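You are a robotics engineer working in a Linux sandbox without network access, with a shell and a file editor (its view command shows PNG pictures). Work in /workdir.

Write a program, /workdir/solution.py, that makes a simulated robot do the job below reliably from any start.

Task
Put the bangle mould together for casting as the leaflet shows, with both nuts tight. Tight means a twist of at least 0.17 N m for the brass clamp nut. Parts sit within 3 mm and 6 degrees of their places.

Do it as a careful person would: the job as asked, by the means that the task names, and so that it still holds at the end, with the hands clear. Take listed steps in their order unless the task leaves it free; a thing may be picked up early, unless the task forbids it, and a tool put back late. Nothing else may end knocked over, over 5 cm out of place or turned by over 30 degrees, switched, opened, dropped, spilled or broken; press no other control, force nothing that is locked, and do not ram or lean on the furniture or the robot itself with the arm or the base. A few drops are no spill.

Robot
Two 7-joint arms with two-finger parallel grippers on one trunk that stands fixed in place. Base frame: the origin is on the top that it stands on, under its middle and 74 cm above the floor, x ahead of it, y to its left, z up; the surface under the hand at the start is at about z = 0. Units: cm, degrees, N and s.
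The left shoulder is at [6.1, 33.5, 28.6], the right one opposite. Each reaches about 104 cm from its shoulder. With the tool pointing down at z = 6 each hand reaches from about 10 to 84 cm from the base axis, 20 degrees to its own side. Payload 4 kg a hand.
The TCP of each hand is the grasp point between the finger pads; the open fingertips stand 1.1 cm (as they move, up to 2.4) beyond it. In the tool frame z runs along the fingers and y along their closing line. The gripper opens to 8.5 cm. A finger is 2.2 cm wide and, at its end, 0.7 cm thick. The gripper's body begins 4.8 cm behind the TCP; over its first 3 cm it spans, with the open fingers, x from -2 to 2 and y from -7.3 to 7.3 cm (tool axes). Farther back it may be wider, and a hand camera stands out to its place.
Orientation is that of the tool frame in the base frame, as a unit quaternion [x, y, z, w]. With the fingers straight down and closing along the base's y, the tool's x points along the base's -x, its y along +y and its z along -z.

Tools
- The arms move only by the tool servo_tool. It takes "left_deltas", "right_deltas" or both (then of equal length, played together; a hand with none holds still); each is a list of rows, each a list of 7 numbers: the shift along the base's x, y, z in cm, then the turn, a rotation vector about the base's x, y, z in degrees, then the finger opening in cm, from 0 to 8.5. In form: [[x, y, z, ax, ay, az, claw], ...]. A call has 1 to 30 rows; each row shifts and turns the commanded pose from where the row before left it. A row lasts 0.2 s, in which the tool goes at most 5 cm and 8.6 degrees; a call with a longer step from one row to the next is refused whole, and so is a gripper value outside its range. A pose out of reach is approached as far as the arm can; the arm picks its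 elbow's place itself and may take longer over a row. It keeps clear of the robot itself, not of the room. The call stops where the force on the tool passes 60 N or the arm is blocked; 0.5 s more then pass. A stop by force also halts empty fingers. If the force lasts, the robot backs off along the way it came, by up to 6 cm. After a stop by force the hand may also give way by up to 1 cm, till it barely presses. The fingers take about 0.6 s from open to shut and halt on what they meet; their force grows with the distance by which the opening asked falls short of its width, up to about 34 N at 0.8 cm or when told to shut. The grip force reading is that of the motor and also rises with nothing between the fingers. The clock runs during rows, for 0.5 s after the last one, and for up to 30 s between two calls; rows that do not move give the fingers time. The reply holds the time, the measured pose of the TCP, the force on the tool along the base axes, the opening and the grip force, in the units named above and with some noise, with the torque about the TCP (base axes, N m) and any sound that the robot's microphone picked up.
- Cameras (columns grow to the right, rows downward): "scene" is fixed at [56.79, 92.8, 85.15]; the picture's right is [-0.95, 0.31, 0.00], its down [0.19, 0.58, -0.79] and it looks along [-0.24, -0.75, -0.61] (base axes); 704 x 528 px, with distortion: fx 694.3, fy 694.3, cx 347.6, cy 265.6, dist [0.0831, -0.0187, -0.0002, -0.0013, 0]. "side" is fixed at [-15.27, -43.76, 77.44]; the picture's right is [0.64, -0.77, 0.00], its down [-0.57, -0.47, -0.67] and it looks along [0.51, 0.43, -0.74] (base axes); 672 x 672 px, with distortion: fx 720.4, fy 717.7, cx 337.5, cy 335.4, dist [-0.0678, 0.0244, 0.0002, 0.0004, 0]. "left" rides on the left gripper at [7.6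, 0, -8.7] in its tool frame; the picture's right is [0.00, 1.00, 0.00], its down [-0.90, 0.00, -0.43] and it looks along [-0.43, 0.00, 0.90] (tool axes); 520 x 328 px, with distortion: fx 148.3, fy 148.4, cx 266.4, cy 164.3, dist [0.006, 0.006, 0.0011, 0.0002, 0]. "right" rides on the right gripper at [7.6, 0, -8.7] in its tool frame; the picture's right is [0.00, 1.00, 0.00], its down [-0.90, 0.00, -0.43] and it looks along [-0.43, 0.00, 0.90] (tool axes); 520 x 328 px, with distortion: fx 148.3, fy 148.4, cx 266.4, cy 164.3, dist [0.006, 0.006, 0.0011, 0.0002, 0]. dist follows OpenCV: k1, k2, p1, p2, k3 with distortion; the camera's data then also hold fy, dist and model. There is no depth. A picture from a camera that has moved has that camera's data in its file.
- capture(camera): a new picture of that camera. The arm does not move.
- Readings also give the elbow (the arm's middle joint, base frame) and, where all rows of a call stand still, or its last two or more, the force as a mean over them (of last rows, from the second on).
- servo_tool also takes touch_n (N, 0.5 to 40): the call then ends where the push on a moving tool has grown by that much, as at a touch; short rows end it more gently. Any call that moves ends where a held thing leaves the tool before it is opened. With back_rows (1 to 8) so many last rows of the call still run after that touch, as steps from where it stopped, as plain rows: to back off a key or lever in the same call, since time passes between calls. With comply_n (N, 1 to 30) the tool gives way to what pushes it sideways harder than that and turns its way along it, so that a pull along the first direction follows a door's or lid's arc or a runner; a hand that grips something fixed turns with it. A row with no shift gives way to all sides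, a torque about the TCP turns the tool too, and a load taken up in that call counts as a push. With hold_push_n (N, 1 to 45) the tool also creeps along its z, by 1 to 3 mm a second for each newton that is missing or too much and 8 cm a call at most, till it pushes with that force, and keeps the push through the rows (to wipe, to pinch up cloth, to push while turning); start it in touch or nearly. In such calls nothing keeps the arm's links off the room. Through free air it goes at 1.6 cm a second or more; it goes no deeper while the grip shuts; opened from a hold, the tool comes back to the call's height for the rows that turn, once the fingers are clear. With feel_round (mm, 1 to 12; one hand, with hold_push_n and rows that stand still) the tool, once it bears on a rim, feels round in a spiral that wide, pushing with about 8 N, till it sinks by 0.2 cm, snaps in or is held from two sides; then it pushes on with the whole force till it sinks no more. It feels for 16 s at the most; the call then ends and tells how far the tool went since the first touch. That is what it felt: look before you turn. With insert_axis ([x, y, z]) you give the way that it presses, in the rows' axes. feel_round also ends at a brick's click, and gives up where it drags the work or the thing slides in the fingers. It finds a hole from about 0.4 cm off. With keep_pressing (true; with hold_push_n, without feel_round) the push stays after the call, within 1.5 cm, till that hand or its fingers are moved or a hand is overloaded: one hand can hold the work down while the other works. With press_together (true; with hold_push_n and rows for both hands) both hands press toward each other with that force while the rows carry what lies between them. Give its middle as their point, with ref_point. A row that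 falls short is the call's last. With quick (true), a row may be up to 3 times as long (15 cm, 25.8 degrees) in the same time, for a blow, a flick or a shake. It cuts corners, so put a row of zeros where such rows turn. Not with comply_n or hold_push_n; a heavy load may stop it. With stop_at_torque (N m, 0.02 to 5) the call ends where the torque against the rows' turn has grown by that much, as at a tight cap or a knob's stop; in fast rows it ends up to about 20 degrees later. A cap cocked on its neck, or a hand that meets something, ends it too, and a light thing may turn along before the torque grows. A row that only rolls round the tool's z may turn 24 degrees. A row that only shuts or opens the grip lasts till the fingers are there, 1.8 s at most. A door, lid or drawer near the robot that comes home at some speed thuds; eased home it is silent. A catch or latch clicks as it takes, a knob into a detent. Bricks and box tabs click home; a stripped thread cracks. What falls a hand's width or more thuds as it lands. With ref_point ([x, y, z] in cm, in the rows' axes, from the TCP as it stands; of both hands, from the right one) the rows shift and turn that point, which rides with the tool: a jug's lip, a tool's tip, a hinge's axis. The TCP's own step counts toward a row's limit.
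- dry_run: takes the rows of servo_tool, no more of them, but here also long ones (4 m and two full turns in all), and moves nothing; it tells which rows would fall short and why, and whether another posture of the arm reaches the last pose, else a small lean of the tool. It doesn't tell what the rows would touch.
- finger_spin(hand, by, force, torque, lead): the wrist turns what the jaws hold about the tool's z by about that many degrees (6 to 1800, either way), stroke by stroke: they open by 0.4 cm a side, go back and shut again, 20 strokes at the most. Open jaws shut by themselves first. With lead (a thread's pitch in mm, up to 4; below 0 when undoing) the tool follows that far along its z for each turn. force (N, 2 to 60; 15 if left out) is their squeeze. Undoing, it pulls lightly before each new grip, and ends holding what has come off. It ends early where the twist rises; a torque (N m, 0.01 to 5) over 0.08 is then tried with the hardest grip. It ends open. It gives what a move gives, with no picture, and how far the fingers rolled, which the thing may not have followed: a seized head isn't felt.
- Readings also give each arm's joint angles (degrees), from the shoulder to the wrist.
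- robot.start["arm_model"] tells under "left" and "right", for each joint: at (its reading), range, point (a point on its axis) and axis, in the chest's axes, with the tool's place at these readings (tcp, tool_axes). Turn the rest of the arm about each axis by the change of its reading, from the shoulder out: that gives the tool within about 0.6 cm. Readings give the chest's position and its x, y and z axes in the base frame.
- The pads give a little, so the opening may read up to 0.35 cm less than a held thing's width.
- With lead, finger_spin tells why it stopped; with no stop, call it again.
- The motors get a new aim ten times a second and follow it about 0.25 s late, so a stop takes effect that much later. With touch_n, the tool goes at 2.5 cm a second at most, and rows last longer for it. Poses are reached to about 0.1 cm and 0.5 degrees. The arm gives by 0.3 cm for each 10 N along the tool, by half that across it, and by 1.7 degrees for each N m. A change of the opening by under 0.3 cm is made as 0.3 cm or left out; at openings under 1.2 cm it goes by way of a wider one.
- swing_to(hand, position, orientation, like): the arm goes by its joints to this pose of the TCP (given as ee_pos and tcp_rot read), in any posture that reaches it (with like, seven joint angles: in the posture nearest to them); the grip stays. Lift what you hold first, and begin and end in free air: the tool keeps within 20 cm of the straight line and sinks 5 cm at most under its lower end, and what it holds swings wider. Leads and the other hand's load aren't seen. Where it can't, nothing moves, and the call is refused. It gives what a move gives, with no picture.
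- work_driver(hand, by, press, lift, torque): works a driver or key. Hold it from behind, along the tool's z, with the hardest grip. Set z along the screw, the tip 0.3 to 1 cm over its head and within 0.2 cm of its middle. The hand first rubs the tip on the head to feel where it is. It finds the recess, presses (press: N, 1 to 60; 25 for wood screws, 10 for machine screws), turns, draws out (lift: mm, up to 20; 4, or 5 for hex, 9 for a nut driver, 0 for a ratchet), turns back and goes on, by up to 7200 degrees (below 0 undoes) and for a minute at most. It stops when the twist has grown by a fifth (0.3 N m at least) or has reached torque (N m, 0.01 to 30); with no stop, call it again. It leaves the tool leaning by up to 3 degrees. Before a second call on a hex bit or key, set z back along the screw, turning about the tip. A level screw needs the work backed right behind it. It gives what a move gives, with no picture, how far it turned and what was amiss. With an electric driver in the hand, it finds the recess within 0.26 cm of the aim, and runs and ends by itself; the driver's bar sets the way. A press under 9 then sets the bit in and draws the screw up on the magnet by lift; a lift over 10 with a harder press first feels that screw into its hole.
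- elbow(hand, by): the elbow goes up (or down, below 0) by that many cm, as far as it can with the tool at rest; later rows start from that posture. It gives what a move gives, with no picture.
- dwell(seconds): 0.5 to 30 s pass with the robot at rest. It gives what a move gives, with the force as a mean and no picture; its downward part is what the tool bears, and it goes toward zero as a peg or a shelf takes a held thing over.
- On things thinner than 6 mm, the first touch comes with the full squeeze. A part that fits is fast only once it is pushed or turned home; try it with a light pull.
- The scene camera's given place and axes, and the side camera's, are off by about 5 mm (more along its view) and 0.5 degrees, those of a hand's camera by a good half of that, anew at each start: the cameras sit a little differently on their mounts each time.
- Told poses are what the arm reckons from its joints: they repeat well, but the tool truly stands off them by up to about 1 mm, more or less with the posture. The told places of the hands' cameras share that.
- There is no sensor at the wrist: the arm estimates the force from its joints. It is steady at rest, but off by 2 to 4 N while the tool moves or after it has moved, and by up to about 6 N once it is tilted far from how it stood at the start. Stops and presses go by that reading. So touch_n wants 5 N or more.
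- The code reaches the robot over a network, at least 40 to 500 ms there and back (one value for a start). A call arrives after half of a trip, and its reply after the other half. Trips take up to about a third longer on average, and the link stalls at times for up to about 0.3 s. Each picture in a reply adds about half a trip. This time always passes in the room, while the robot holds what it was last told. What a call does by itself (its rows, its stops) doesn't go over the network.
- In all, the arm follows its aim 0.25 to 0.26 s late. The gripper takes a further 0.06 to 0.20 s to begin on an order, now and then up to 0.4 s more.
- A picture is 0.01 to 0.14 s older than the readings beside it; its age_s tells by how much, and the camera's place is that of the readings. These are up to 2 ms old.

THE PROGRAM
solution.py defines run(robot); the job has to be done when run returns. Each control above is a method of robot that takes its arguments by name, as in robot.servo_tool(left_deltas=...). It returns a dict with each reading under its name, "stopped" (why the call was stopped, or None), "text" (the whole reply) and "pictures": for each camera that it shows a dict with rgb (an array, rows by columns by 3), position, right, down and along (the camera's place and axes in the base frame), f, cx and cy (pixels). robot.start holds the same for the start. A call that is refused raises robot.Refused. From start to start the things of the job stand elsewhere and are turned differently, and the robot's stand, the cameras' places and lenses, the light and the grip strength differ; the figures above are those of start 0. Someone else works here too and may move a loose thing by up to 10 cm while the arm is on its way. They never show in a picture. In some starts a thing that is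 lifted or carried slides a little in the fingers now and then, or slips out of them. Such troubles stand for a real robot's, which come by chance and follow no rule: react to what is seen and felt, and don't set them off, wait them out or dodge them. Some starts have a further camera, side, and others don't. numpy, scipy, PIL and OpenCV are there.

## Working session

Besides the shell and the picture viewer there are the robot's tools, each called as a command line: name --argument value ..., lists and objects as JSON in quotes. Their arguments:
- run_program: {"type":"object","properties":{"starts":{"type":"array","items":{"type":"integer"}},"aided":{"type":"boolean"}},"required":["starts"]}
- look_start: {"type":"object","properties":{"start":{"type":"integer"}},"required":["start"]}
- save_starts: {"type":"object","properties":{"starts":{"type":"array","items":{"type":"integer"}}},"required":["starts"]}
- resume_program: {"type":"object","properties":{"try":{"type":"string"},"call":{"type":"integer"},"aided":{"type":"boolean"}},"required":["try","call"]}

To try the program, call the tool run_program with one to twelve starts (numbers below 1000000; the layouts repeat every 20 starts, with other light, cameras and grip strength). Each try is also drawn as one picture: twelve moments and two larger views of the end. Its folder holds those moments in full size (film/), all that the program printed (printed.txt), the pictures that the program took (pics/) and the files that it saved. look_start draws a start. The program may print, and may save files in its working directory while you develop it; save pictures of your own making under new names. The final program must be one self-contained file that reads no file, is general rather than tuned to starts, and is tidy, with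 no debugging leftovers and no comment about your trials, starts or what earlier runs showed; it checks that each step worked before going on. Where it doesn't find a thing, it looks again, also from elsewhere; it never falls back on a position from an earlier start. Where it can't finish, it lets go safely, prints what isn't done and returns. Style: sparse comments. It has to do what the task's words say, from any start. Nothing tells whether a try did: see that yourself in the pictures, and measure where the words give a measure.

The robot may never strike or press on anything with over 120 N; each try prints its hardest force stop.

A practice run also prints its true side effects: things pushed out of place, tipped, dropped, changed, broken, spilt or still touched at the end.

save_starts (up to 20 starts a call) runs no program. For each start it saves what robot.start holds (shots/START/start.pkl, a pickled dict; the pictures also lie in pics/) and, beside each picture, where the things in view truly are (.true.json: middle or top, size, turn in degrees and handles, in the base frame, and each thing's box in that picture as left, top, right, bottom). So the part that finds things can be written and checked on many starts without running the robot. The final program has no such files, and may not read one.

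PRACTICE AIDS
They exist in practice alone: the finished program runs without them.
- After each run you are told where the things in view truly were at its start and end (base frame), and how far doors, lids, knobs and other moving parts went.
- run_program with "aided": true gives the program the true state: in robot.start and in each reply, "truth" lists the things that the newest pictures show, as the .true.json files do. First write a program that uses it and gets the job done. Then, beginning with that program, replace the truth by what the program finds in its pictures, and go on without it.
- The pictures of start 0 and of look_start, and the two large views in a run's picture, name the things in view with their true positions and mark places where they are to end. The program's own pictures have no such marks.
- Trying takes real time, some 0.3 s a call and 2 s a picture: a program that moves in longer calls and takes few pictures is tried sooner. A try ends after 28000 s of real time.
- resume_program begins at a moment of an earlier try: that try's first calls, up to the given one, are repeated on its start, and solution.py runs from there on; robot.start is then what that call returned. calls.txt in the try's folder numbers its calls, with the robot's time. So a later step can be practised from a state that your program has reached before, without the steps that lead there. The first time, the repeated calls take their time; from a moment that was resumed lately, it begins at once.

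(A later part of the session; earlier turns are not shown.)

View /workdir/w/a.png

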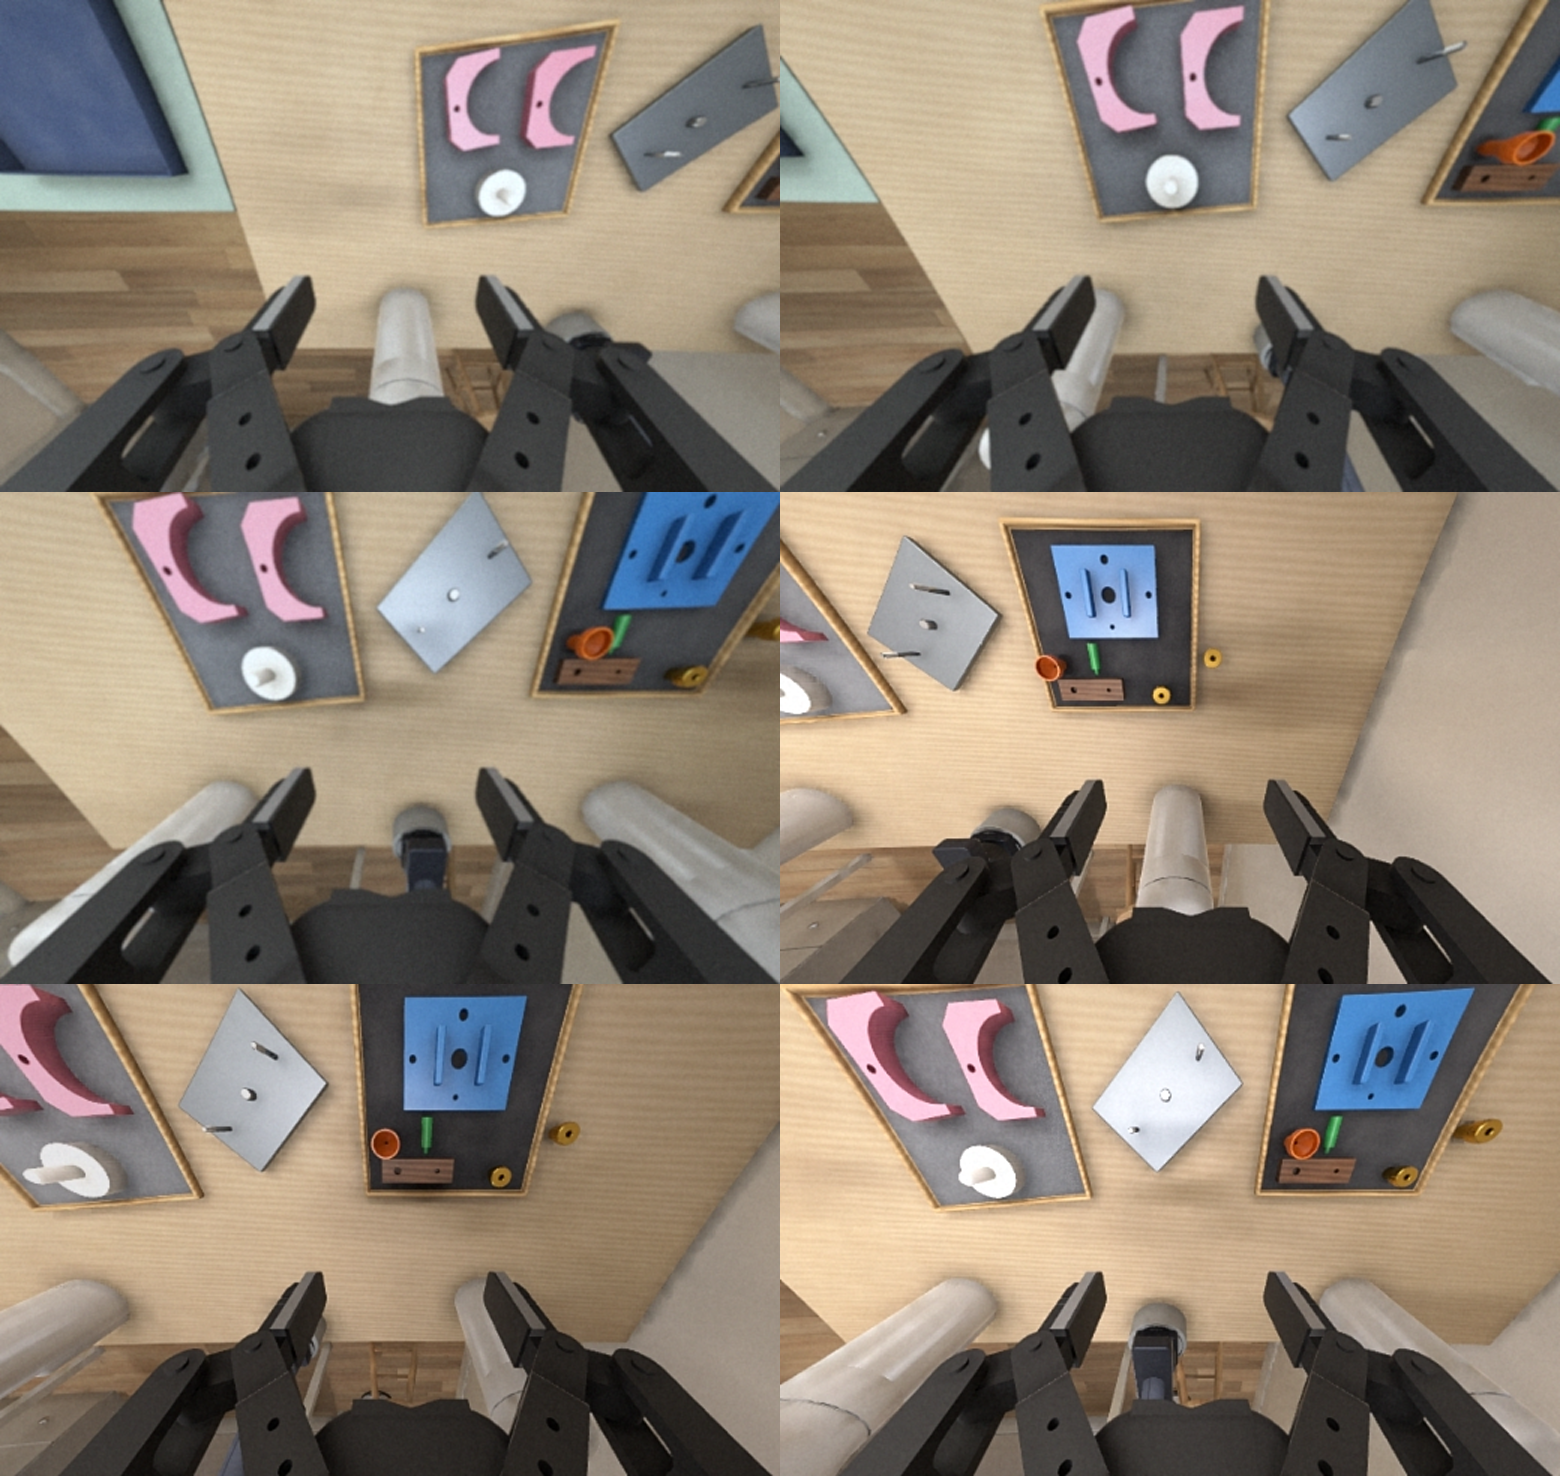

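run_program --starts '[30,31,32,33,34,35,36,37,38,39]'

```text
start 30: the program ran to its end; ended at 31 s after 16 calls; force stops 0; side effects: none; picture: runs/015_start30/film.png
truly, at the start (base frame, cm): mould base plate middle [19.9, 4.7, 2.5], turned 104.0 degrees; mould core middle [18.8, 24.2, 3.2], turned 38.0 degrees; pink half shell middle [29.8, 31.2, 1.5], turned -90.0 degrees; pink half shell middle [30.0, 18.5, 1.5], turned 90.0 degrees; blue mould plate middle [29.3, -14.5, 1.6], turned -11.0 degrees; orange pouring cone middle [18.1, -11.8, 3.1], turned -88.0 degrees; green vent tube middle [18.7, -34.3, 2.0], turned 132.0 degrees; brass clamp nut middle [27.8, -32.2, 1.3], turned -95.0 degrees; brass clamp nut middle [20.7, -26.2, 1.8], turned -88.0 degrees; leaflet middle [50.5, 11.5, 13.3], turned -87.0 degrees; black felt tray middle [25.7, -18.1, 0.9], turned -88.0 degrees; grey felt tray middle [25.8, 26.0, 0.6], turned -90.0 degrees
truly, at the end (base frame, cm): mould base plate middle [19.9, 4.7, 2.5], turned 104.0 degrees; mould core middle [18.8, 24.2, 3.2], turned 38.0 degrees; pink half shell middle [29.8, 31.2, 1.5], turned -90.0 degrees; pink half shell middle [30.0, 18.5, 1.5], turned 90.0 degrees; blue mould plate middle [29.3, -14.5, 1.6], turned -11.0 degrees; orange pouring cone middle [18.1, -11.8, 3.1], turned -88.0 degrees; green vent tube middle [18.7, -34.3, 2.0], turned 132.0 degrees; brass clamp nut middle [27.8, -32.2, 1.3], turned -95.0 degrees; brass clamp nut middle [20.7, -26.2, 1.8], turned -88.0 degrees; black felt tray middle [25.7, -18.1, 0.9], turned -88.0 degrees; grey felt tray middle [25.8, 26.0, 0.6], turned -90.0 degrees; leaflet middle [50.5, 11.5, 13.3], turned -87.0 degrees
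  #1 1.2 servo_tool l  [37.58, 2.22, 31.08] F [-0.7, 0.9, -0.6] T [-0.2, -0.08, -0.09] w 8.53 0.2 J [40, 19, -5, 83, 2, 78, 134]
  #2 8.6 swing_to l {'position': [28.0, 34.0, 25.0]} [28.05, 33.99, 24.99] F [1.4, 1.9, 0.8] T [-0.38, 0.21, -0.03] w 8.53 0.0 J [-2, -8, 1, 125, 0, 63, 4]
  #3 9.5 servo_tool r  [40.41, -36.35, 31.59] F [-1.0, 0.7, -0.4] T [-0.32, -0.13, -0.01] w 8.53 0.0 J [-129, -42, -72, 98, -39, 96, -123]
  #4 16.6 swing_to r {'position': [28.0, -34.0, 25.0]} [27.97, -34.01, 25.02] F [0.8, 2.1, 2.3] T [-0.39, 0.21, 0.03] w 8.53 0.1 J [-6, -8, -3, 125, -1, 63, 4]
  #5 capture {'camera': 'left'}
  #6 19.3 swing_to l {'position': [26.0, 19.0, 22.0]} [26.0, 18.97, 22.01] F [0.8, 2.8, 1.9] T [-0.45, 0.31, -0.07] w 8.53 0.0 J [23, -2, -11, 126, 0, 56, -34]
  #7 capture {'camera': 'left'}
  #8 21.6 swing_to l {'position': [26.0, 4.0, 22.0]} [26.02, 3.97, 22.01] F [-0.4, 3.0, 4.6] T [-0.55, -0.07, -0.06] w 8.53 0.0 J [54, 12, -1, 110, 0, 58, -56]
  #9 capture {'camera': 'left'}
  #10 25.3 swing_to l {'position': [28.0, 34.0, 25.0]} [27.96, 33.98, 24.97] F [-1.5, -0.3, 2.5] T [-0.07, -0.25, 0.0] w 8.53 0.1 J [-2, -8, 1, 125, 0, 63, 3]
  #11 capture {'camera': 'right'}
  #12 28.1 swing_to r {'position': [26.0, -19.0, 22.0]} [25.96, -18.98, 21.97] F [-0.1, -0.2, 0.8] T [-0.03, -0.08, 0.04] w 8.53 0.0 J [26, -2, -8, 126, 0, 56, -34]
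  #13 capture {'camera': 'right'}
  #14 30.2 swing_to r {'position': [26.0, -4.0, 22.0]} [26.01, -3.95, 21.97] F [0.0, -1.5, 0.6] T [0.0, -0.02, 0.04] w 8.53 0.0 J [54, 12, -2, 110, 1, 58, -56]
  #15 capture {'camera': 'right'}
  #16 31.3 dwell r {'seconds': 0.5} [26.02, -4.0, 22.0] F [0.0, -1.4, 0.6] T [-0.04, 0.01, 0.05] w 8.53 0.1 J [54, 12, -2, 110, 1, 58, -56]

start 31: the program ran to its end; ended at 37 s after 16 calls; force stops 0; side effects: none; picture: runs/015_start31/film.png
truly, at the start (base frame, cm): mould base plate middle [18.9, 6.7, 2.5], turned -54.0 degrees; mould core middle [18.7, 31.7, 3.2], turned -97.0 degrees; pink half shell middle [29.4, 35.6, 1.5], turned -97.0 degrees; pink half shell middle [28.1, 25.3, 1.5], turned 83.0 degrees; blue mould plate middle [29.8, -15.0, 1.6], turned -90.0 degrees; orange pouring cone middle [17.3, -29.6, 2.1], turned -32.0 degrees; green vent tube middle [20.3, -28.0, 0.6], turned -6.0 degrees; brass clamp nut middle [21.2, -22.3, 1.8], turned 27.0 degrees; brass clamp nut middle [22.1, -13.2, 1.8], turned -130.0 degrees; leaflet middle [52.8, 6.8, 13.3], turned -91.0 degrees; black felt tray middle [25.8, -15.0, 0.9], turned -90.0 degrees; grey felt tray middle [24.8, 30.9, 0.6], turned -97.0 degrees
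truly, at the end (base frame, cm): mould base plate middle [18.9, 6.7, 2.5], turned -54.0 degrees; mould core middle [18.7, 31.7, 3.2], turned -97.0 degrees; pink half shell middle [29.4, 35.6, 1.5], turned -97.0 degrees; pink half shell middle [28.1, 25.3, 1.5], turned 83.0 degrees; blue mould plate middle [29.8, -15.0, 1.6], turned -90.0 degrees; orange pouring cone middle [17.3, -29.6, 2.1], turned -32.0 degrees; green vent tube middle [20.3, -28.0, 0.6], turned -6.0 degrees; brass clamp nut middle [21.2, -22.3, 1.8], turned 27.0 degrees; brass clamp nut middle [22.1, -13.2, 1.8], turned -130.0 degrees; black felt tray middle [25.8, -15.0, 0.9], turned -90.0 degrees; grey felt tray middle [24.8, 30.9, 0.6], turned -97.0 degrees; leaflet middle [52.8, 6.8, 13.3], turned -91.0 degrees
  #1 1.1 servo_tool l  [43.25, 15.79, 31.02] F [-0.4, 1.6, -1.2] T [-0.23, -0.08, 0.07] w 8.51 0.1 J [-3, 18, -37, 88, 11, 77, 144]
  #2 9.2 swing_to l {'position': [28.0, 34.0, 25.0]} [28.03, 33.98, 25.05] F [1.7, 0.6, -1.3] T [0.02, 0.18, 0.19] w 8.51 0.2 J [-3, -8, -1, 125, 0, 63, 3]
  #3 10.5 servo_tool r  [47.75, -25.85, 31.03] F [0.4, -0.5, -1.7] T [0.17, 0.15, 0.03] w 8.51 0.0 J [-27, 25, -55, 85, 21, 80, 151]
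  #4 19.0 swing_to r {'position': [28.0, -34.0, 25.0]} [27.99, -34.01, 25.01] F [-0.8, -1.1, 0.3] T [0.31, -0.02, 0.12] w 8.51 0.1 J [-4, -8, -2, 125, 0, 63, 3]
  #5 capture {'camera': 'left'}
  #6 22.2 swing_to l {'position': [26.0, 19.0, 22.0]} [26.0, 18.97, 21.99] F [2.3, 1.6, -0.6] T [-0.2, 0.41, 0.1] w 8.51 0.1 J [29, -2, -6, 126, 0, 56, -34]
  #7 capture {'camera': 'left'}
  #8 24.7 swing_to l {'position': [26.0, 4.0, 22.0]} [25.99, 3.99, 22.02] F [1.2, 1.4, -1.3] T [-0.05, 0.31, 0.02] w 8.51 0.1 J [55, 12, -1, 110, 0, 58, -55]
  #9 capture {'camera': 'left'}
  #10 29.0 swing_to l {'position': [28.0, 34.0, 25.0]} [28.0, 34.01, 25.03] F [1.1, 1.6, 0.8] T [-0.2, 0.21, 0.11] w 8.51 0.1 J [-1, -8, 2, 125, 0, 63, 3]
  #11 capture {'camera': 'right'}
  #12 32.3 swing_to r {'position': [26.0, -19.0, 22.0]} [25.99, -18.93, 22.0] F [-1.8, -0.5, -1.0] T [0.08, -0.1, 0.03] w 8.51 0.1 J [26, -2, -9, 126, 0, 56, -35]
  #13 capture {'camera': 'right'}
  #14 34.9 swing_to r {'position': [26.0, -4.0, 22.0]} [25.99, -3.95, 22.02] F [-0.1, 0.3, 0.1] T [-0.24, 0.08, 0.04] w 8.51 0.0 J [54, 12, -1, 110, 0, 58, -56]
  #15 capture {'camera': 'right'}
  #16 36.6 dwell r {'seconds': 0.5} [26.0, -4.0, 22.04] F [-0.1, 0.2, 0.2] T [-0.22, 0.09, 0.05] w 8.51 0.0 J [54, 12, -1, 110, 0, 58, -56]

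start 32: the program ran to its end; ended at 34 s after 16 calls; force stops 0; side effects: none; picture: runs/015_start32/film.png
truly, at the start (base frame, cm): mould base plate middle [23.9, 8.8, 2.5], turned 175.0 degrees; mould core middle [18.6, 34.8, 3.2], turned 153.0 degrees; pink half shell middle [29.5, 33.9, 1.5], turned -84.0 degrees; pink half shell middle [30.6, 23.6, 1.5], turned 96.0 degrees; blue mould plate middle [29.8, -15.0, 1.6], turned -90.0 degrees; orange pouring cone middle [17.0, -29.9, 2.1], turned 106.0 degrees; green vent tube middle [27.9, -24.9, 2.5], turned -38.0 degrees; brass clamp nut middle [24.6, -6.3, 1.8], turned 95.0 degrees; brass clamp nut middle [28.7, -29.5, 1.3], turned -40.0 degrees; leaflet middle [51.0, -0.3, 13.3], turned -92.0 degrees; grey felt tray middle [26.0, 28.3, 0.6], turned -84.0 degrees; black felt tray middle [25.8, -15.0, 0.9], turned -90.0 degrees
truly, at the end (base frame, cm): mould base plate middle [23.9, 8.8, 2.5], turned 175.0 degrees; mould core middle [18.6, 34.8, 3.2], turned 153.0 degrees; pink half shell middle [29.5, 33.9, 1.5], turned -84.0 degrees; pink half shell middle [30.6, 23.6, 1.5], turned 96.0 degrees; blue mould plate middle [29.8, -15.0, 1.6], turned -90.0 degrees; orange pouring cone middle [17.0, -29.9, 2.1], turned 106.0 degrees; green vent tube middle [27.9, -24.9, 2.5], turned -38.0 degrees; brass clamp nut middle [24.6, -6.3, 1.8], turned 95.0 degrees; brass clamp nut middle [28.7, -29.5, 1.3], turned -40.0 degrees; black felt tray middle [25.8, -15.0, 0.9], turned -90.0 degrees; grey felt tray middle [26.0, 28.3, 0.6], turned -84.0 degrees; leaflet middle [51.0, -0.3, 13.3], turned -92.0 degrees
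  #1 1.2 servo_tool l  [43.88, 13.63, 30.98] F [-0.4, -1.3, 0.4] T [0.25, -0.13, 0.01] w 8.51 0.0 J [2, 20, -35, 86, 11, 78, 142]
  #2 9.0 swing_to l {'position': [28.0, 34.0, 25.0]} [28.04, 33.97, 24.99] F [-0.7, -0.7, 0.0] T [0.29, -0.23, 0.08] w 8.51 0.0 J [-6, -8, -3, 125, 0, 63, 3]
  #3 10.0 servo_tool r  [50.8, -33.26, 31.02] F [-0.9, 1.1, -0.5] T [-0.01, -0.23, -0.05] w 8.51 0.1 J [41, 29, 67, 84, -26, 84, -154]
  #4 18.6 swing_to r {'position': [28.0, -34.0, 25.0]} [28.01, -33.95, 25.04] F [-0.1, 1.2, 0.1] T [0.12, 0.03, -0.21] w 8.51 0.1 J [0, -8, 2, 125, 0, 63, 2]
  #5 capture {'camera': 'left'}
  #6 21.4 swing_to l {'position': [26.0, 19.0, 22.0]} [25.97, 18.97, 22.02] F [0.9, 0.0, 1.7] T [0.24, 0.13, 0.05] w 8.51 0.0 J [29, -2, -6, 126, 0, 56, -34]
  #7 capture {'camera': 'left'}
  #8 23.5 swing_to l {'position': [26.0, 4.0, 22.0]} [25.95, 3.99, 21.98] F [1.3, -0.3, 1.0] T [0.29, 0.22, 0.14] w 8.51 0.0 J [53, 12, -3, 110, 1, 58, -56]
  #9 capture {'camera': 'left'}
  #10 27.4 swing_to l {'position': [28.0, 34.0, 25.0]} [28.01, 34.0, 24.96] F [0.2, -0.5, 1.5] T [0.34, -0.12, 0.04] w 8.51 0.0 J [-2, -8, 1, 125, 0, 63, 3]
  #11 capture {'camera': 'right'}
  #12 30.4 swing_to r {'position': [26.0, -19.0, 22.0]} [25.99, -19.0, 21.96] F [-0.3, 0.7, 0.0] T [0.13, 0.12, -0.16] w 8.51 0.1 J [26, -2, -8, 126, 0, 56, -34]
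  #13 capture {'camera': 'right'}
  #14 32.5 swing_to r {'position': [26.0, -4.0, 22.0]} [26.01, -3.94, 21.96] F [0.0, 0.6, 0.1] T [0.18, -0.07, -0.06] w 8.51 0.0 J [54, 12, -1, 110, 0, 58, -56]
  #15 capture {'camera': 'right'}
  #16 33.7 dwell r {'seconds': 0.5} [26.03, -3.99, 21.99] F [0.0, 0.6, 0.2] T [0.18, -0.07, -0.06] w 8.51 0.1 J [54, 12, -1, 110, 0, 58, -55]

start 33: the program ran to its end; ended at 32 s after 16 calls; force stops 0; side effects: none; picture: runs/015_start33/film.png
truly, at the start (base frame, cm): mould base plate middle [24.5, -6.2, 2.5], turned 119.0 degrees; mould core middle [24.6, 16.0, 3.2], turned -90.0 degrees; pink half shell middle [34.8, 21.2, 1.5], turned -90.0 degrees; pink half shell middle [34.8, 10.8, 1.5], turned 90.0 degrees; blue mould plate middle [35.3, -31.8, 1.6], turned -103.0 degrees; orange pouring cone middle [23.3, -23.5, 3.1], turned -90.0 degrees; green vent tube middle [28.2, -21.1, 2.5], turned 140.0 degrees; brass clamp nut middle [21.6, -36.9, 1.8], turned 26.0 degrees; brass clamp nut middle [23.7, -45.0, 1.3], turned -40.0 degrees; leaflet middle [58.4, -8.9, 13.3], turned -89.0 degrees; black felt tray middle [30.8, -30.0, 0.9], turned -90.0 degrees; grey felt tray middle [30.8, 16.0, 0.6], turned -90.0 degrees
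truly, at the end (base frame, cm): mould base plate middle [24.5, -6.2, 2.5], turned 119.0 degrees; mould core middle [24.6, 16.0, 3.2], turned -90.0 degrees; pink half shell middle [34.8, 21.2, 1.5], turned -90.0 degrees; pink half shell middle [34.8, 10.8, 1.5], turned 90.0 degrees; blue mould plate middle [35.3, -31.8, 1.6], turned -103.0 degrees; orange pouring cone middle [23.3, -23.5, 3.1], turned -90.0 degrees; green vent tube middle [28.2, -21.1, 2.5], turned 140.0 degrees; brass clamp nut middle [21.6, -36.9, 1.8], turned 26.0 degrees; brass clamp nut middle [23.7, -45.0, 1.3], turned -40.0 degrees; grey felt tray middle [30.8, 16.0, 0.6], turned -90.0 degrees; black felt tray middle [30.8, -30.0, 0.9], turned -90.0 degrees; leaflet middle [58.4, -8.9, 13.3], turned -89.0 degrees
  #1 1.0 servo_tool l  [37.39, -4.02, 34.5] F [-0.4, 0.7, -1.5] T [-0.21, 0.03, -0.02] w 8.53 0.0 J [52, 24, 4, 69, -2, 87, 132]
  #2 8.2 swing_to l {'position': [28.0, 34.0, 25.0]} [28.01, 33.99, 25.0] F [0.7, -0.7, 0.2] T [0.05, 0.2, 0.05] w 8.53 0.0 J [0, -8, 3, 125, 0, 63, 3]
  #3 9.5 servo_tool r  [39.32, -51.53, 31.72] F [-1.8, 0.6, -2.2] T [-0.18, -0.27, 0.05] w 8.53 0.0 J [1, 11, 38, 94, -7, 77, -143]
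  #4 17.6 swing_to r {'position': [28.0, -34.0, 25.0]} [27.99, -33.99, 25.01] F [-1.0, 0.8, -1.1] T [0.01, -0.12, 0.02] w 8.53 0.2 J [0, -8, 2, 125, 1, 63, 2]
  #5 capture {'camera': 'left'}
  #6 20.3 swing_to l {'position': [26.0, 19.0, 22.0]} [26.04, 18.95, 22.02] F [0.6, 1.5, -0.8] T [-0.33, 0.11, 0.15] w 8.53 0.0 J [30, -2, -5, 126, 0, 56, -34]
  #7 capture {'camera': 'left'}
  #8 22.4 swing_to l {'position': [26.0, 4.0, 22.0]} [25.96, 3.93, 21.99] F [0.5, 1.5, -1.5] T [-0.37, 0.26, 0.06] w 8.53 0.1 J [53, 12, -3, 110, 1, 58, -56]
  #9 capture {'camera': 'left'}
  #10 26.3 swing_to l {'position': [28.0, 34.0, 25.0]} [27.97, 34.01, 25.0] F [-0.1, 0.4, -1.1] T [-0.06, 0.02, 0.05] w 8.53 0.0 J [-2, -8, 1, 125, 0, 63, 3]
  #11 capture {'camera': 'right'}
  #12 29.2 swing_to r {'position': [26.0, -19.0, 22.0]} [25.97, -18.94, 22.03] F [-0.7, -0.4, 0.7] T [0.19, -0.23, -0.07] w 8.53 0.0 J [28, -2, -7, 126, 0, 56, -35]
  #13 capture {'camera': 'right'}
  #14 31.1 swing_to r {'position': [26.0, -4.0, 22.0]} [25.97, -3.93, 21.94] F [-1.2, 1.3, -0.4] T [0.0, -0.06, 0.05] w 8.53 0.1 J [54, 12, -2, 110, 1, 58, -56]
  #15 capture {'camera': 'right'}
  #16 32.4 dwell r {'seconds': 0.5} [25.99, -3.98, 21.97] F [-1.0, 1.2, -0.5] T [0.02, -0.04, 0.04] w 8.53 0.0 J [53, 12, -2, 110, 0, 58, -56]

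start 34: the program ran to its end; ended at 32 s after 16 calls; force stops 0; side effects: none; picture: runs/015_start34/film.png
truly, at the start (base frame, cm): mould base plate middle [31.1, 2.7, 2.5], turned 126.0 degrees; mould core middle [27.6, 32.2, 3.2], turned 96.0 degrees; pink half shell middle [38.6, 31.7, 1.5], turned -86.0 degrees; pink half shell middle [32.9, 22.1, 1.5], turned -61.0 degrees; blue mould plate middle [39.8, -20.0, 1.6], turned -90.0 degrees; orange pouring cone middle [41.9, -32.4, 1.1], turned -126.0 degrees; green vent tube middle [36.9, -12.2, 2.5], turned -13.0 degrees; brass clamp nut middle [26.7, -28.9, 1.8], turned -142.0 degrees; brass clamp nut middle [28.5, -34.3, 1.3], turned -171.0 degrees; leaflet middle [59.9, -4.8, 13.3], turned -92.0 degrees; grey felt tray middle [35.1, 26.2, 0.6], turned -86.0 degrees; black felt tray middle [35.8, -20.0, 0.9], turned -90.0 degrees
truly, at the end (base frame, cm): mould base plate middle [31.1, 2.7, 2.5], turned 126.0 degrees; mould core middle [27.6, 32.2, 3.2], turned 96.0 degrees; pink half shell middle [38.6, 31.7, 1.5], turned -86.0 degrees; pink half shell middle [32.9, 22.1, 1.5], turned -61.0 degrees; blue mould plate middle [39.8, -20.0, 1.6], turned -90.0 degrees; orange pouring cone middle [41.9, -32.4, 1.1], turned -126.0 degrees; green vent tube middle [36.9, -12.2, 2.5], turned -13.0 degrees; brass clamp nut middle [26.7, -28.9, 1.8], turned -142.0 degrees; brass clamp nut middle [28.5, -34.3, 1.3], turned -171.0 degrees; grey felt tray middle [35.1, 26.2, 0.6], turned -86.0 degrees; black felt tray middle [35.8, -20.0, 0.9], turned -90.0 degrees; leaflet middle [59.9, -4.8, 13.3], turned -92.0 degrees
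  #1 1.1 servo_tool l  [43.93, 13.61, 31.0] F [0.5, -1.4, -2.6] T [0.22, -0.06, -0.01] w 8.53 0.0 J [6, 19, -30, 86, 9, 78, 144]
  #2 8.9 swing_to l {'position': [28.0, 34.0, 25.0]} [28.05, 34.0, 25.0] F [3.9, -1.5, -0.2] T [0.3, 0.37, 0.17] w 8.53 0.1 J [-3, -8, 0, 125, 0, 63, 3]
  #3 9.9 servo_tool r  [48.49, -24.58, 32.29] F [-0.9, 1.1, -0.1] T [-0.1, 0.02, 0.09] w 8.53 0.1 J [-28, 29, -64, 82, 26, 85, 145]
  #4 17.7 swing_to r {'position': [28.0, -34.0, 25.0]} [27.97, -33.98, 25.0] F [0.5, 1.1, 1.6] T [0.1, 0.27, 0.13] w 8.53 0.1 J [-5, -8, -2, 125, 0, 63, 3]
  #5 capture {'camera': 'left'}
  #6 20.5 swing_to l {'position': [26.0, 19.0, 22.0]} [25.99, 19.02, 22.02] F [1.3, -0.2, -1.0] T [0.07, 0.13, 0.02] w 8.53 0.0 J [28, -2, -6, 126, 0, 56, -34]
  #7 capture {'camera': 'left'}
  #8 22.4 swing_to l {'position': [26.0, 4.0, 22.0]} [26.0, 4.0, 22.01] F [1.1, 0.8, -0.9] T [-0.15, 0.03, 0.03] w 8.53 0.1 J [52, 12, -3, 110, 1, 58, -56]
  #9 capture {'camera': 'left'}
  #10 26.1 swing_to l {'position': [28.0, 34.0, 25.0]} [27.95, 33.98, 24.96] F [2.7, -3.0, -1.4] T [0.49, 0.22, 0.12] w 8.53 0.0 J [0, -8, 2, 125, 0, 63, 3]
  #11 capture {'camera': 'right'}
  #12 28.9 swing_to r {'position': [26.0, -19.0, 22.0]} [26.01, -18.97, 21.94] F [1.1, -0.3, 0.8] T [0.21, 0.17, 0.2] w 8.53 0.0 J [28, -2, -7, 126, 0, 56, -34]
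  #13 capture {'camera': 'right'}
  #14 30.8 swing_to r {'position': [26.0, -4.0, 22.0]} [26.03, -4.0, 21.99] F [0.2, 1.0, 2.1] T [-0.02, 0.13, 0.16] w 8.53 0.0 J [55, 12, -1, 110, 0, 58, -56]
  #15 capture {'camera': 'right'}
  #16 31.9 dwell r {'seconds': 0.5} [26.03, -4.01, 21.96] F [0.2, 1.5, 2.4] T [-0.12, 0.13, 0.13] w 8.53 0.0 J [55, 12, -1, 110, 0, 58, -56]

start 35: the program ran to its end; ended at 34 s after 16 calls; force stops 0; side effects: none; picture: runs/015_start35/film.png
truly, at the start (base frame, cm): mould base plate middle [22.8, -2.7, 2.5], turned -169.0 degrees; mould core middle [18.3, 21.4, 3.2], turned -98.0 degrees; pink half shell middle [28.5, 23.6, 1.5], turned -94.0 degrees; pink half shell middle [27.7, 13.2, 1.5], turned 86.0 degrees; blue mould plate middle [29.3, -24.3, 1.6], turned -91.0 degrees; orange pouring cone middle [21.6, -20.5, 2.6], turned 87.0 degrees; green vent tube middle [30.7, -32.5, 2.5], turned -112.0 degrees; brass clamp nut middle [21.0, -25.4, 1.8], turned 4.0 degrees; brass clamp nut middle [23.2, -39.5, 1.3], turned -9.0 degrees; leaflet middle [50.0, -4.8, 13.3], turned -93.0 degrees; black felt tray middle [25.3, -24.2, 0.9], turned -91.0 degrees
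truly, at the end (base frame, cm): mould base plate middle [22.8, -2.7, 2.5], turned -169.0 degrees; mould core middle [18.3, 21.4, 3.2], turned -98.0 degrees; pink half shell middle [28.5, 23.6, 1.5], turned -94.0 degrees; pink half shell middle [27.7, 13.2, 1.5], turned 86.0 degrees; blue mould plate middle [29.3, -24.3, 1.6], turned -91.0 degrees; orange pouring cone middle [21.6, -20.5, 2.6], turned 87.0 degrees; green vent tube middle [30.7, -32.5, 2.5], turned -112.0 degrees; brass clamp nut middle [21.0, -25.4, 1.8], turned 4.0 degrees; brass clamp nut middle [23.2, -39.5, 1.3], turned -9.0 degrees; leaflet middle [50.0, -4.8, 13.3], turned -93.0 degrees; grey felt tray middle [24.1, 18.7, 0.6], turned -94.0 degrees; black felt tray middle [25.3, -24.2, 0.9], turned -91.0 degrees
  #1 1.1 servo_tool l  [53.83, -7.0, 33.82] F [-0.4, 0.5, -0.9] T [-0.14, -0.1, -0.01] w 8.51 0.1 J [37, 51, -15, 22, 12, 108, 137]
  #2 8.6 swing_to l {'position': [28.0, 34.0, 25.0]} [28.05, 34.02, 25.02] F [0.3, 0.2, 0.8] T [-0.12, -0.18, 0.01] w 8.51 0.0 J [-2, -8, 1, 125, 0, 63, 3]
  #3 9.9 servo_tool r  [42.17, -46.38, 30.99] F [1.3, 0.6, 3.4] T [-0.08, 0.08, 0.03] w 8.51 0.1 J [24, 15, 58, 95, -13, 77, -144]
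  #4 18.1 swing_to r {'position': [28.0, -34.0, 25.0]} [27.97, -33.98, 24.97] F [2.1, 3.0, 2.5] T [-0.32, 0.31, 0.13] w 8.51 0.0 J [-2, -8, 1, 125, 0, 63, 3]
  #5 capture {'camera': 'left'}
  #6 21.1 swing_to l {'position': [26.0, 19.0, 22.0]} [25.99, 18.97, 22.05] F [-1.0, 2.2, 0.6] T [-0.38, -0.25, 0.03] w 8.51 0.0 J [26, -2, -8, 126, 0, 56, -34]
  #7 capture {'camera': 'left'}
  #8 23.5 swing_to l {'position': [26.0, 4.0, 22.0]} [26.02, 3.97, 21.97] F [0.2, 1.6, 0.9] T [-0.41, -0.11, -0.04] w 8.51 0.0 J [53, 12, -2, 110, 0, 58, -56]
  #9 capture {'camera': 'left'}
  #10 27.5 swing_to l {'position': [28.0, 34.0, 25.0]} [27.96, 34.05, 24.97] F [-0.3, 0.3, 0.8] T [-0.29, -0.16, 0.02] w 8.51 0.1 J [-2, -8, 1, 125, 0, 63, 3]
  #11 capture {'camera': 'right'}
  #12 30.5 swing_to r {'position': [26.0, -19.0, 22.0]} [25.98, -19.0, 21.98] F [0.8, 2.1, 4.1] T [-0.24, 0.11, 0.18] w 8.51 0.0 J [26, -2, -9, 126, 0, 56, -34]
  #13 capture {'camera': 'right'}
  #14 32.8 swing_to r {'position': [26.0, -4.0, 22.0]} [25.96, -3.97, 21.93] F [0.0, 1.1, 3.2] T [-0.05, -0.09, 0.2] w 8.51 0.2 J [55, 12, 0, 110, 0, 58, -56]
  #15 capture {'camera': 'right'}
  #16 34.2 dwell r {'seconds': 0.5} [25.97, -4.01, 21.95] F [0.3, 1.1, 3.1] T [-0.03, -0.05, 0.2] w 8.51 0.1 J [55, 12, 0, 110, 0, 58, -56]

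start 36: the program ran to its end; ended at 40 s after 16 calls; force stops 0; side effects: none; picture: runs/015_start36/film.png
truly, at the start (base frame, cm): mould base plate middle [33.2, -0.9, 2.5], turned 44.0 degrees; mould core middle [23.2, 14.8, 3.2], turned -46.0 degrees; pink half shell middle [33.1, 25.7, 1.5], turned -170.0 degrees; pink half shell middle [34.6, 15.3, 1.5], turned 89.0 degrees; blue mould plate middle [33.6, -25.3, 1.6], turned 159.0 degrees; orange pouring cone middle [23.7, -16.4, 3.1], turned -94.0 degrees; green vent tube middle [26.2, -38.1, 2.0], turned -112.0 degrees; brass clamp nut middle [21.8, -38.0, 1.3], turned -173.0 degrees; brass clamp nut middle [34.5, -37.7, 1.3], turned -173.0 degrees; leaflet middle [56.8, -0.4, 13.3], turned -88.0 degrees; black felt tray middle [30.7, -23.4, 0.9], turned -94.0 degrees; grey felt tray middle [30.7, 20.6, 0.6], turned -92.0 degrees
truly, at the end (base frame, cm): mould base plate middle [33.2, -0.9, 2.5], turned 44.0 degrees; mould core middle [23.2, 14.8, 3.2], turned -46.0 degrees; pink half shell middle [33.1, 25.7, 1.5], turned -170.0 degrees; pink half shell middle [34.6, 15.3, 1.5], turned 89.0 degrees; blue mould plate middle [33.6, -25.3, 1.6], turned 159.0 degrees; orange pouring cone middle [23.7, -16.4, 3.1], turned -94.0 degrees; green vent tube middle [26.2, -38.1, 2.0], turned -112.0 degrees; brass clamp nut middle [21.8, -38.0, 1.3], turned -173.0 degrees; brass clamp nut middle [34.5, -37.7, 1.3], turned -173.0 degrees; grey felt tray middle [30.7, 20.6, 0.6], turned -92.0 degrees; black felt tray middle [30.7, -23.4, 0.9], turned -94.0 degrees; leaflet middle [56.8, -0.4, 13.3], turned -88.0 degrees
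  #1 1.2 servo_tool l  [53.92, 6.28, 33.46] F [1.1, 0.3, -1.4] T [-0.1, 0.08, -0.25] w 8.53 0.0 J [16, 37, -30, 54, 17, 93, 140]
  #2 9.1 swing_to l {'position': [28.0, 34.0, 25.0]} [27.99, 33.99, 25.0] F [1.2, -0.9, 0.0] T [0.32, 0.07, -0.13] w 8.53 0.0 J [-3, -8, 0, 125, 0, 63, 3]
  #3 10.7 servo_tool r  [50.77, -49.29, 31.06] F [-0.9, -1.2, -0.8] T [0.14, -0.03, -0.1] w 8.53 0.1 J [9, 27, 47, 78, -20, 83, -142]
  #4 19.1 swing_to r {'position': [28.0, -34.0, 25.0]} [27.99, -34.01, 25.0] F [0.9, -0.7, 1.5] T [0.02, 0.19, -0.01] w 8.53 0.0 J [-2, -8, 1, 125, 0, 63, 3]
  #5 capture {'camera': 'left'}
  #6 22.9 swing_to l {'position': [26.0, 19.0, 22.0]} [26.0, 18.95, 22.03] F [2.3, 0.8, -0.8] T [0.23, 0.41, -0.19] w 8.53 0.1 J [24, -2, -11, 126, 0, 56, -34]
  #7 capture {'camera': 'left'}
  #8 26.1 swing_to l {'position': [26.0, 4.0, 22.0]} [26.02, 3.98, 21.96] F [1.3, -0.2, -0.8] T [0.14, 0.36, 0.0] w 8.53 0.2 J [54, 12, -1, 110, 0, 58, -55]
  #9 capture {'camera': 'left'}
  #10 30.8 swing_to l {'position': [28.0, 34.0, 25.0]} [28.02, 34.01, 24.96] F [1.5, 0.0, -0.9] T [0.11, 0.32, -0.04] w 8.53 0.1 J [0, -8, 2, 125, 0, 63, 2]
  #11 capture {'camera': 'right'}
  #12 34.5 swing_to r {'position': [26.0, -19.0, 22.0]} [25.98, -18.94, 22.0] F [-0.2, -1.4, 0.8] T [0.15, -0.17, -0.08] w 8.53 0.1 J [26, -2, -9, 126, 0, 56, -34]
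  #13 capture {'camera': 'right'}
  #14 37.6 swing_to r {'position': [26.0, -4.0, 22.0]} [26.04, -3.95, 22.02] F [0.4, -1.6, 0.1] T [0.19, -0.04, -0.07] w 8.53 0.1 J [54, 12, -1, 110, 0, 58, -56]
  #15 capture {'camera': 'right'}
  #16 39.7 dwell r {'seconds': 0.5} [26.02, -3.97, 22.02] F [0.2, -1.2, -0.2] T [0.17, -0.04, -0.05] w 8.53 0.2 J [54, 12, -1, 110, 1, 58, -56]

start 37: the program ran to its end; ended at 38 s after 16 calls; force stops 0; side effects: none; picture: runs/015_start37/film.png
truly, at the start (base frame, cm): mould base plate middle [29.7, 10.3, 2.5], turned -92.0 degrees; mould core middle [23.8, 26.3, 3.2], turned -126.0 degrees; pink half shell middle [34.8, 36.2, 1.5], turned -90.0 degrees; pink half shell middle [34.8, 25.8, 1.5], turned 90.0 degrees; blue mould plate middle [34.5, -13.3, 1.6], turned -85.0 degrees; orange pouring cone middle [26.0, -30.1, 2.1], turned -29.0 degrees; green vent tube middle [30.2, -21.7, 2.5], turned 42.0 degrees; brass clamp nut middle [21.9, -22.9, 1.8], turned 19.0 degrees; brass clamp nut middle [34.8, -22.8, 1.8], turned -121.0 degrees; leaflet middle [55.7, 15.7, 13.3], turned -92.0 degrees; grey felt tray middle [30.8, 31.0, 0.6], turned -90.0 degrees; black felt tray middle [30.5, -13.6, 0.9], turned -85.0 degrees
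truly, at the end (base frame, cm): mould base plate middle [29.7, 10.3, 2.5], turned -92.0 degrees; mould core middle [23.8, 26.3, 3.2], turned -126.0 degrees; pink half shell middle [34.8, 36.2, 1.5], turned -90.0 degrees; pink half shell middle [34.8, 25.8, 1.5], turned 90.0 degrees; blue mould plate middle [34.5, -13.3, 1.6], turned -85.0 degrees; orange pouring cone middle [26.0, -30.1, 2.1], turned -29.0 degrees; green vent tube middle [30.2, -21.7, 2.5], turned 42.0 degrees; brass clamp nut middle [21.9, -22.9, 1.8], turned 19.0 degrees; brass clamp nut middle [34.8, -22.8, 1.8], turned -121.0 degrees; black felt tray middle [30.5, -13.6, 0.9], turned -85.0 degrees; grey felt tray middle [30.8, 31.0, 0.6], turned -90.0 degrees; leaflet middle [55.7, 15.7, 13.3], turned -92.0 degrees
  #1 1.1 servo_tool l  [52.38, 27.93, 30.99] F [-0.7, -0.4, -0.7] T [-0.17, -0.12, -0.36] w 8.51 0.0 J [-31, 38, -71, 77, 36, 89, 144]
  #2 9.3 swing_to l {'position': [28.0, 34.0, 25.0]} [28.02, 34.01, 25.04] F [1.5, 0.2, 0.4] T [0.02, 0.05, -0.05] w 8.51 0.1 J [-4, -8, 0, 125, 0, 63, 3]
  #3 10.8 servo_tool r  [51.93, -25.84, 31.06] F [-0.8, -0.1, -0.9] T [0.08, 0.04, -0.07] w 8.51 0.1 J [-24, 31, -55, 77, 25, 84, 150]
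  #4 19.2 swing_to r {'position': [28.0, -34.0, 25.0]} [27.98, -34.03, 24.96] F [-0.3, 0.1, 2.0] T [0.0, -0.02, -0.05] w 8.51 0.1 J [-4, -8, -1, 125, 0, 63, 3]
  #5 capture {'camera': 'left'}
  #6 22.7 swing_to l {'position': [26.0, 19.0, 22.0]} [26.0, 19.01, 21.97] F [0.0, 0.4, 0.1] T [-0.22, 0.02, 0.03] w 8.51 0.1 J [29, -2, -5, 126, 0, 56, -34]
  #7 capture {'camera': 'left'}
  #8 25.3 swing_to l {'position': [26.0, 4.0, 22.0]} [25.93, 3.94, 21.95] F [0.5, 1.1, 0.2] T [-0.32, -0.02, -0.02] w 8.51 0.0 J [54, 12, -1, 110, 0, 58, -56]
  #9 capture {'camera': 'left'}
  #10 29.9 swing_to l {'position': [28.0, 34.0, 25.0]} [27.97, 34.05, 25.0] F [0.0, -1.5, 0.3] T [0.31, -0.11, -0.15] w 8.51 0.0 J [-2, -8, 1, 125, 0, 63, 3]
  #11 capture {'camera': 'right'}
  #12 33.4 swing_to r {'position': [26.0, -19.0, 22.0]} [26.01, -18.93, 22.03] F [-0.8, -0.2, -2.1] T [0.06, -0.19, -0.02] w 8.51 0.0 J [27, -2, -7, 126, 0, 56, -34]
  #13 capture {'camera': 'right'}
  #14 36.0 swing_to r {'position': [26.0, -4.0, 22.0]} [25.96, -3.98, 21.97] F [-1.5, -1.9, 0.5] T [0.32, -0.3, -0.05] w 8.51 0.2 J [54, 12, -1, 110, 0, 58, -56]
  #15 capture {'camera': 'right'}
  #16 37.9 dwell r {'seconds': 0.5} [25.97, -4.0, 21.99] F [-1.4, -1.8, 0.6] T [0.3, -0.28, -0.06] w 8.51 0.1 J [54, 12, -1, 110, 0, 58, -56]

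start 38: the program ran to its end; ended at 36 s after 16 calls; force stops 0; side effects: none; picture: runs/015_start38/film.png
truly, at the start (base frame, cm): mould base plate middle [21.2, 4.2, 2.5], turned -73.0 degrees; mould core middle [18.5, 22.3, 3.2], turned 38.0 degrees; pink half shell middle [29.8, 31.2, 1.5], turned -90.0 degrees; pink half shell middle [29.8, 20.8, 1.5], turned 90.0 degrees; blue mould plate middle [29.8, -20.0, 1.6], turned -90.0 degrees; orange pouring cone middle [18.3, -13.5, 3.1], turned -90.0 degrees; green vent tube middle [22.1, -21.0, 2.5], turned -146.0 degrees; brass clamp nut middle [18.3, -28.3, 1.8], turned -64.0 degrees; brass clamp nut middle [23.4, -35.0, 1.3], turned -53.0 degrees; leaflet middle [52.0, -1.3, 13.3], turned -94.0 degrees; grey felt tray middle [25.8, 26.0, 0.6], turned -90.0 degrees; black felt tray middle [25.8, -20.0, 0.9], turned -90.0 degrees
truly, at the end (base frame, cm): mould base plate middle [21.2, 4.2, 2.5], turned -73.0 degrees; mould core middle [18.5, 22.3, 3.2], turned 38.0 degrees; pink half shell middle [29.8, 31.2, 1.5], turned -90.0 degrees; pink half shell middle [29.8, 20.8, 1.5], turned 90.0 degrees; blue mould plate middle [29.8, -20.0, 1.6], turned -90.0 degrees; orange pouring cone middle [18.3, -13.5, 3.1], turned -90.0 degrees; green vent tube middle [22.1, -21.0, 2.5], turned -146.0 degrees; brass clamp nut middle [18.3, -28.3, 1.8], turned -64.0 degrees; brass clamp nut middle [23.4, -35.0, 1.3], turned -53.0 degrees; grey felt tray middle [25.8, 26.0, 0.6], turned -90.0 degrees; black felt tray middle [25.8, -20.0, 0.9], turned -90.0 degrees; leaflet middle [52.0, -1.3, 13.3], turned -94.0 degrees
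  #1 1.3 servo_tool l  [45.06, 9.04, 30.99] F [0.7, -0.6, -1.1] T [0.19, 0.13, -0.03] w 8.51 0.0 J [13, 23, -28, 79, 11, 80, 139]
  #2 9.1 swing_to l {'position': [28.0, 34.0, 25.0]} [27.98, 34.02, 25.0] F [0.1, 0.8, 0.2] T [0.01, -0.07, 0.02] w 8.51 0.0 J [-3, -8, 0, 125, 0, 63, 3]
  #3 10.2 servo_tool r  [45.36, -29.95, 31.56] F [-0.3, -0.5, -0.3] T [0.06, -0.19, 0.02] w 8.51 0.1 J [-46, 37, -88, 90, 37, 89, 138]
  #4 17.9 swing_to r {'position': [28.0, -34.0, 25.0]} [28.0, -34.01, 24.97] F [0.4, 0.0, 0.6] T [0.13, -0.03, 0.23] w 8.51 0.0 J [-6, -8, -3, 125, 0, 63, 4]
  #5 capture {'camera': 'left'}
  #6 21.2 swing_to l {'position': [26.0, 19.0, 22.0]} [25.99, 18.97, 21.96] F [1.1, 0.1, -1.4] T [0.13, 0.25, 0.1] w 8.51 0.0 J [23, -2, -11, 126, 0, 56, -35]
  #7 capture {'camera': 'left'}
  #8 24.0 swing_to l {'position': [26.0, 4.0, 22.0]} [25.96, 3.95, 21.99] F [-0.4, 1.0, -1.0] T [-0.02, 0.1, 0.07] w 8.51 0.0 J [55, 12, -1, 110, 0, 58, -56]
  #9 capture {'camera': 'left'}
  #10 28.3 swing_to l {'position': [28.0, 34.0, 25.0]} [27.99, 33.97, 24.96] F [1.9, -1.6, -1.5] T [0.4, 0.16, 0.05] w 8.51 0.0 J [1, -8, 3, 125, 1, 63, 2]
  #11 capture {'camera': 'right'}
  #12 31.6 swing_to r {'position': [26.0, -19.0, 22.0]} [26.05, -19.0, 21.99] F [-0.8, -1.0, 0.5] T [0.24, -0.37, 0.2] w 8.51 0.2 J [28, -2, -7, 126, 0, 56, -34]
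  #13 capture {'camera': 'right'}
  #14 34.2 swing_to r {'position': [26.0, -4.0, 22.0]} [25.98, -3.95, 22.02] F [0.8, -1.7, 0.1] T [0.21, -0.06, 0.12] w 8.51 0.0 J [53, 12, -3, 110, 1, 58, -56]
  #15 capture {'camera': 'right'}
  #16 35.9 dwell r {'seconds': 0.5} [26.0, -4.0, 22.06] F [1.0, -1.5, 0.3] T [0.19, -0.1, 0.1] w 8.51 0.0 J [53, 12, -3, 110, 1, 58, -56]

start 39: the program ran to its end; ended at 32 s after 16 calls; force stops 0; side effects: none; picture: runs/015_start39/film.png
truly, at the start (base frame, cm): mould base plate middle [22.9, 4.6, 2.5], turned 165.0 degrees; mould core middle [18.1, 25.9, 3.2], turned -89.0 degrees; pink half shell middle [24.7, 33.5, 1.5], turned 92.0 degrees; pink half shell middle [28.5, 20.9, 1.5], turned 91.0 degrees; blue mould plate middle [29.8, -20.0, 1.6], turned -90.0 degrees; orange pouring cone middle [25.4, -29.9, 2.6], turned -26.0 degrees; green vent tube middle [21.7, -19.2, 2.5], turned -109.0 degrees; brass clamp nut middle [21.8, -23.2, 1.8], turned -143.0 degrees; brass clamp nut middle [30.5, -28.9, 1.8], turned 58.0 degrees; leaflet middle [48.8, 6.9, 13.3], turned -89.0 degrees; black felt tray middle [25.8, -20.0, 0.9], turned -90.0 degrees; grey felt tray middle [24.3, 26.0, 0.6], turned -89.0 degrees
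truly, at the end (base frame, cm): mould base plate middle [22.9, 4.6, 2.5], turned 165.0 degrees; mould core middle [18.1, 25.9, 3.2], turned -89.0 degrees; pink half shell middle [24.7, 33.5, 1.5], turned 92.0 degrees; pink half shell middle [28.5, 20.9, 1.5], turned 91.0 degrees; blue mould plate middle [29.8, -20.0, 1.6], turned -90.0 degrees; orange pouring cone middle [25.4, -29.9, 2.6], turned -26.0 degrees; green vent tube middle [21.7, -19.2, 2.5], turned -109.0 degrees; brass clamp nut middle [21.8, -23.2, 1.8], turned -143.0 degrees; brass clamp nut middle [30.5, -28.9, 1.8], turned 58.0 degrees; grey felt tray middle [24.3, 26.0, 0.6], turned -89.0 degrees; black felt tray middle [25.8, -20.0, 0.9], turned -90.0 degrees; leaflet middle [48.8, 6.9, 13.3], turned -89.0 degrees
  #1 1.0 servo_tool l  [44.58, 11.54, 31.0] F [-0.4, 0.6, 0.9] T [-0.05, -0.1, -0.29] w 8.53 0.1 J [6, 22, -33, 82, 12, 79, 140]
  #2 8.6 swing_to l {'position': [28.0, 34.0, 25.0]} [28.05, 34.03, 25.01] F [0.7, -1.0, 2.3] T [0.08, -0.11, 0.09] w 8.53 0.0 J [-4, -8, -1, 125, 0, 63, 3]
  #3 9.6 servo_tool r  [46.53, -28.12, 31.04] F [0.9, 0.8, -1.1] T [-0.26, 0.13, 0.0] w 8.53 0.1 J [-41, 38, -86, 88, 38, 89, 136]
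  #4 17.0 swing_to r {'position': [28.0, -34.0, 25.0]} [27.97, -34.01, 24.98] F [3.0, -0.8, -1.7] T [-0.02, 0.66, -0.22] w 8.53 0.0 J [-6, -8, -2, 125, -1, 63, 4]
  #5 capture {'camera': 'left'}
  #6 19.8 swing_to l {'position': [26.0, 19.0, 22.0]} [25.94, 18.97, 21.97] F [0.6, 1.7, 0.6] T [-0.21, 0.11, 0.04] w 8.53 0.1 J [28, -2, -7, 126, 0, 56, -34]
  #7 capture {'camera': 'left'}
  #8 21.9 swing_to l {'position': [26.0, 4.0, 22.0]} [25.98, 3.93, 22.02] F [-0.2, 1.1, 2.3] T [-0.3, 0.18, 0.03] w 8.53 0.0 J [55, 12, -1, 110, 0, 58, -56]
  #9 capture {'camera': 'left'}
  #10 25.7 swing_to l {'position': [28.0, 34.0, 25.0]} [28.04, 34.02, 24.99] F [0.8, -0.1, 0.8] T [0.08, -0.02, -0.06] w 8.53 0.0 J [-1, -8, 2, 125, 0, 63, 2]
  #11 capture {'camera': 'right'}
  #12 28.5 swing_to r {'position': [26.0, -19.0, 22.0]} [26.05, -18.96, 22.03] F [0.1, -0.5, -1.0] T [-0.04, -0.01, 0.12] w 8.53 0.0 J [25, -2, -9, 126, 0, 56, -34]
  #13 capture {'camera': 'right'}
  #14 30.7 swing_to r {'position': [26.0, -4.0, 22.0]} [25.96, -3.98, 22.06] F [1.3, 0.0, 0.8] T [-0.04, 0.14, 0.15] w 8.53 0.0 J [54, 12, -1, 110, 0, 58, -56]
  #15 capture {'camera': 'right'}
  #16 31.9 dwell r {'seconds': 0.5} [25.97, -4.0, 22.04] F [1.0, 0.0, 0.6] T [-0.04, 0.11, 0.15] w 8.53 0.1 J [54, 12, -1, 110, 0, 58, -56]
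```

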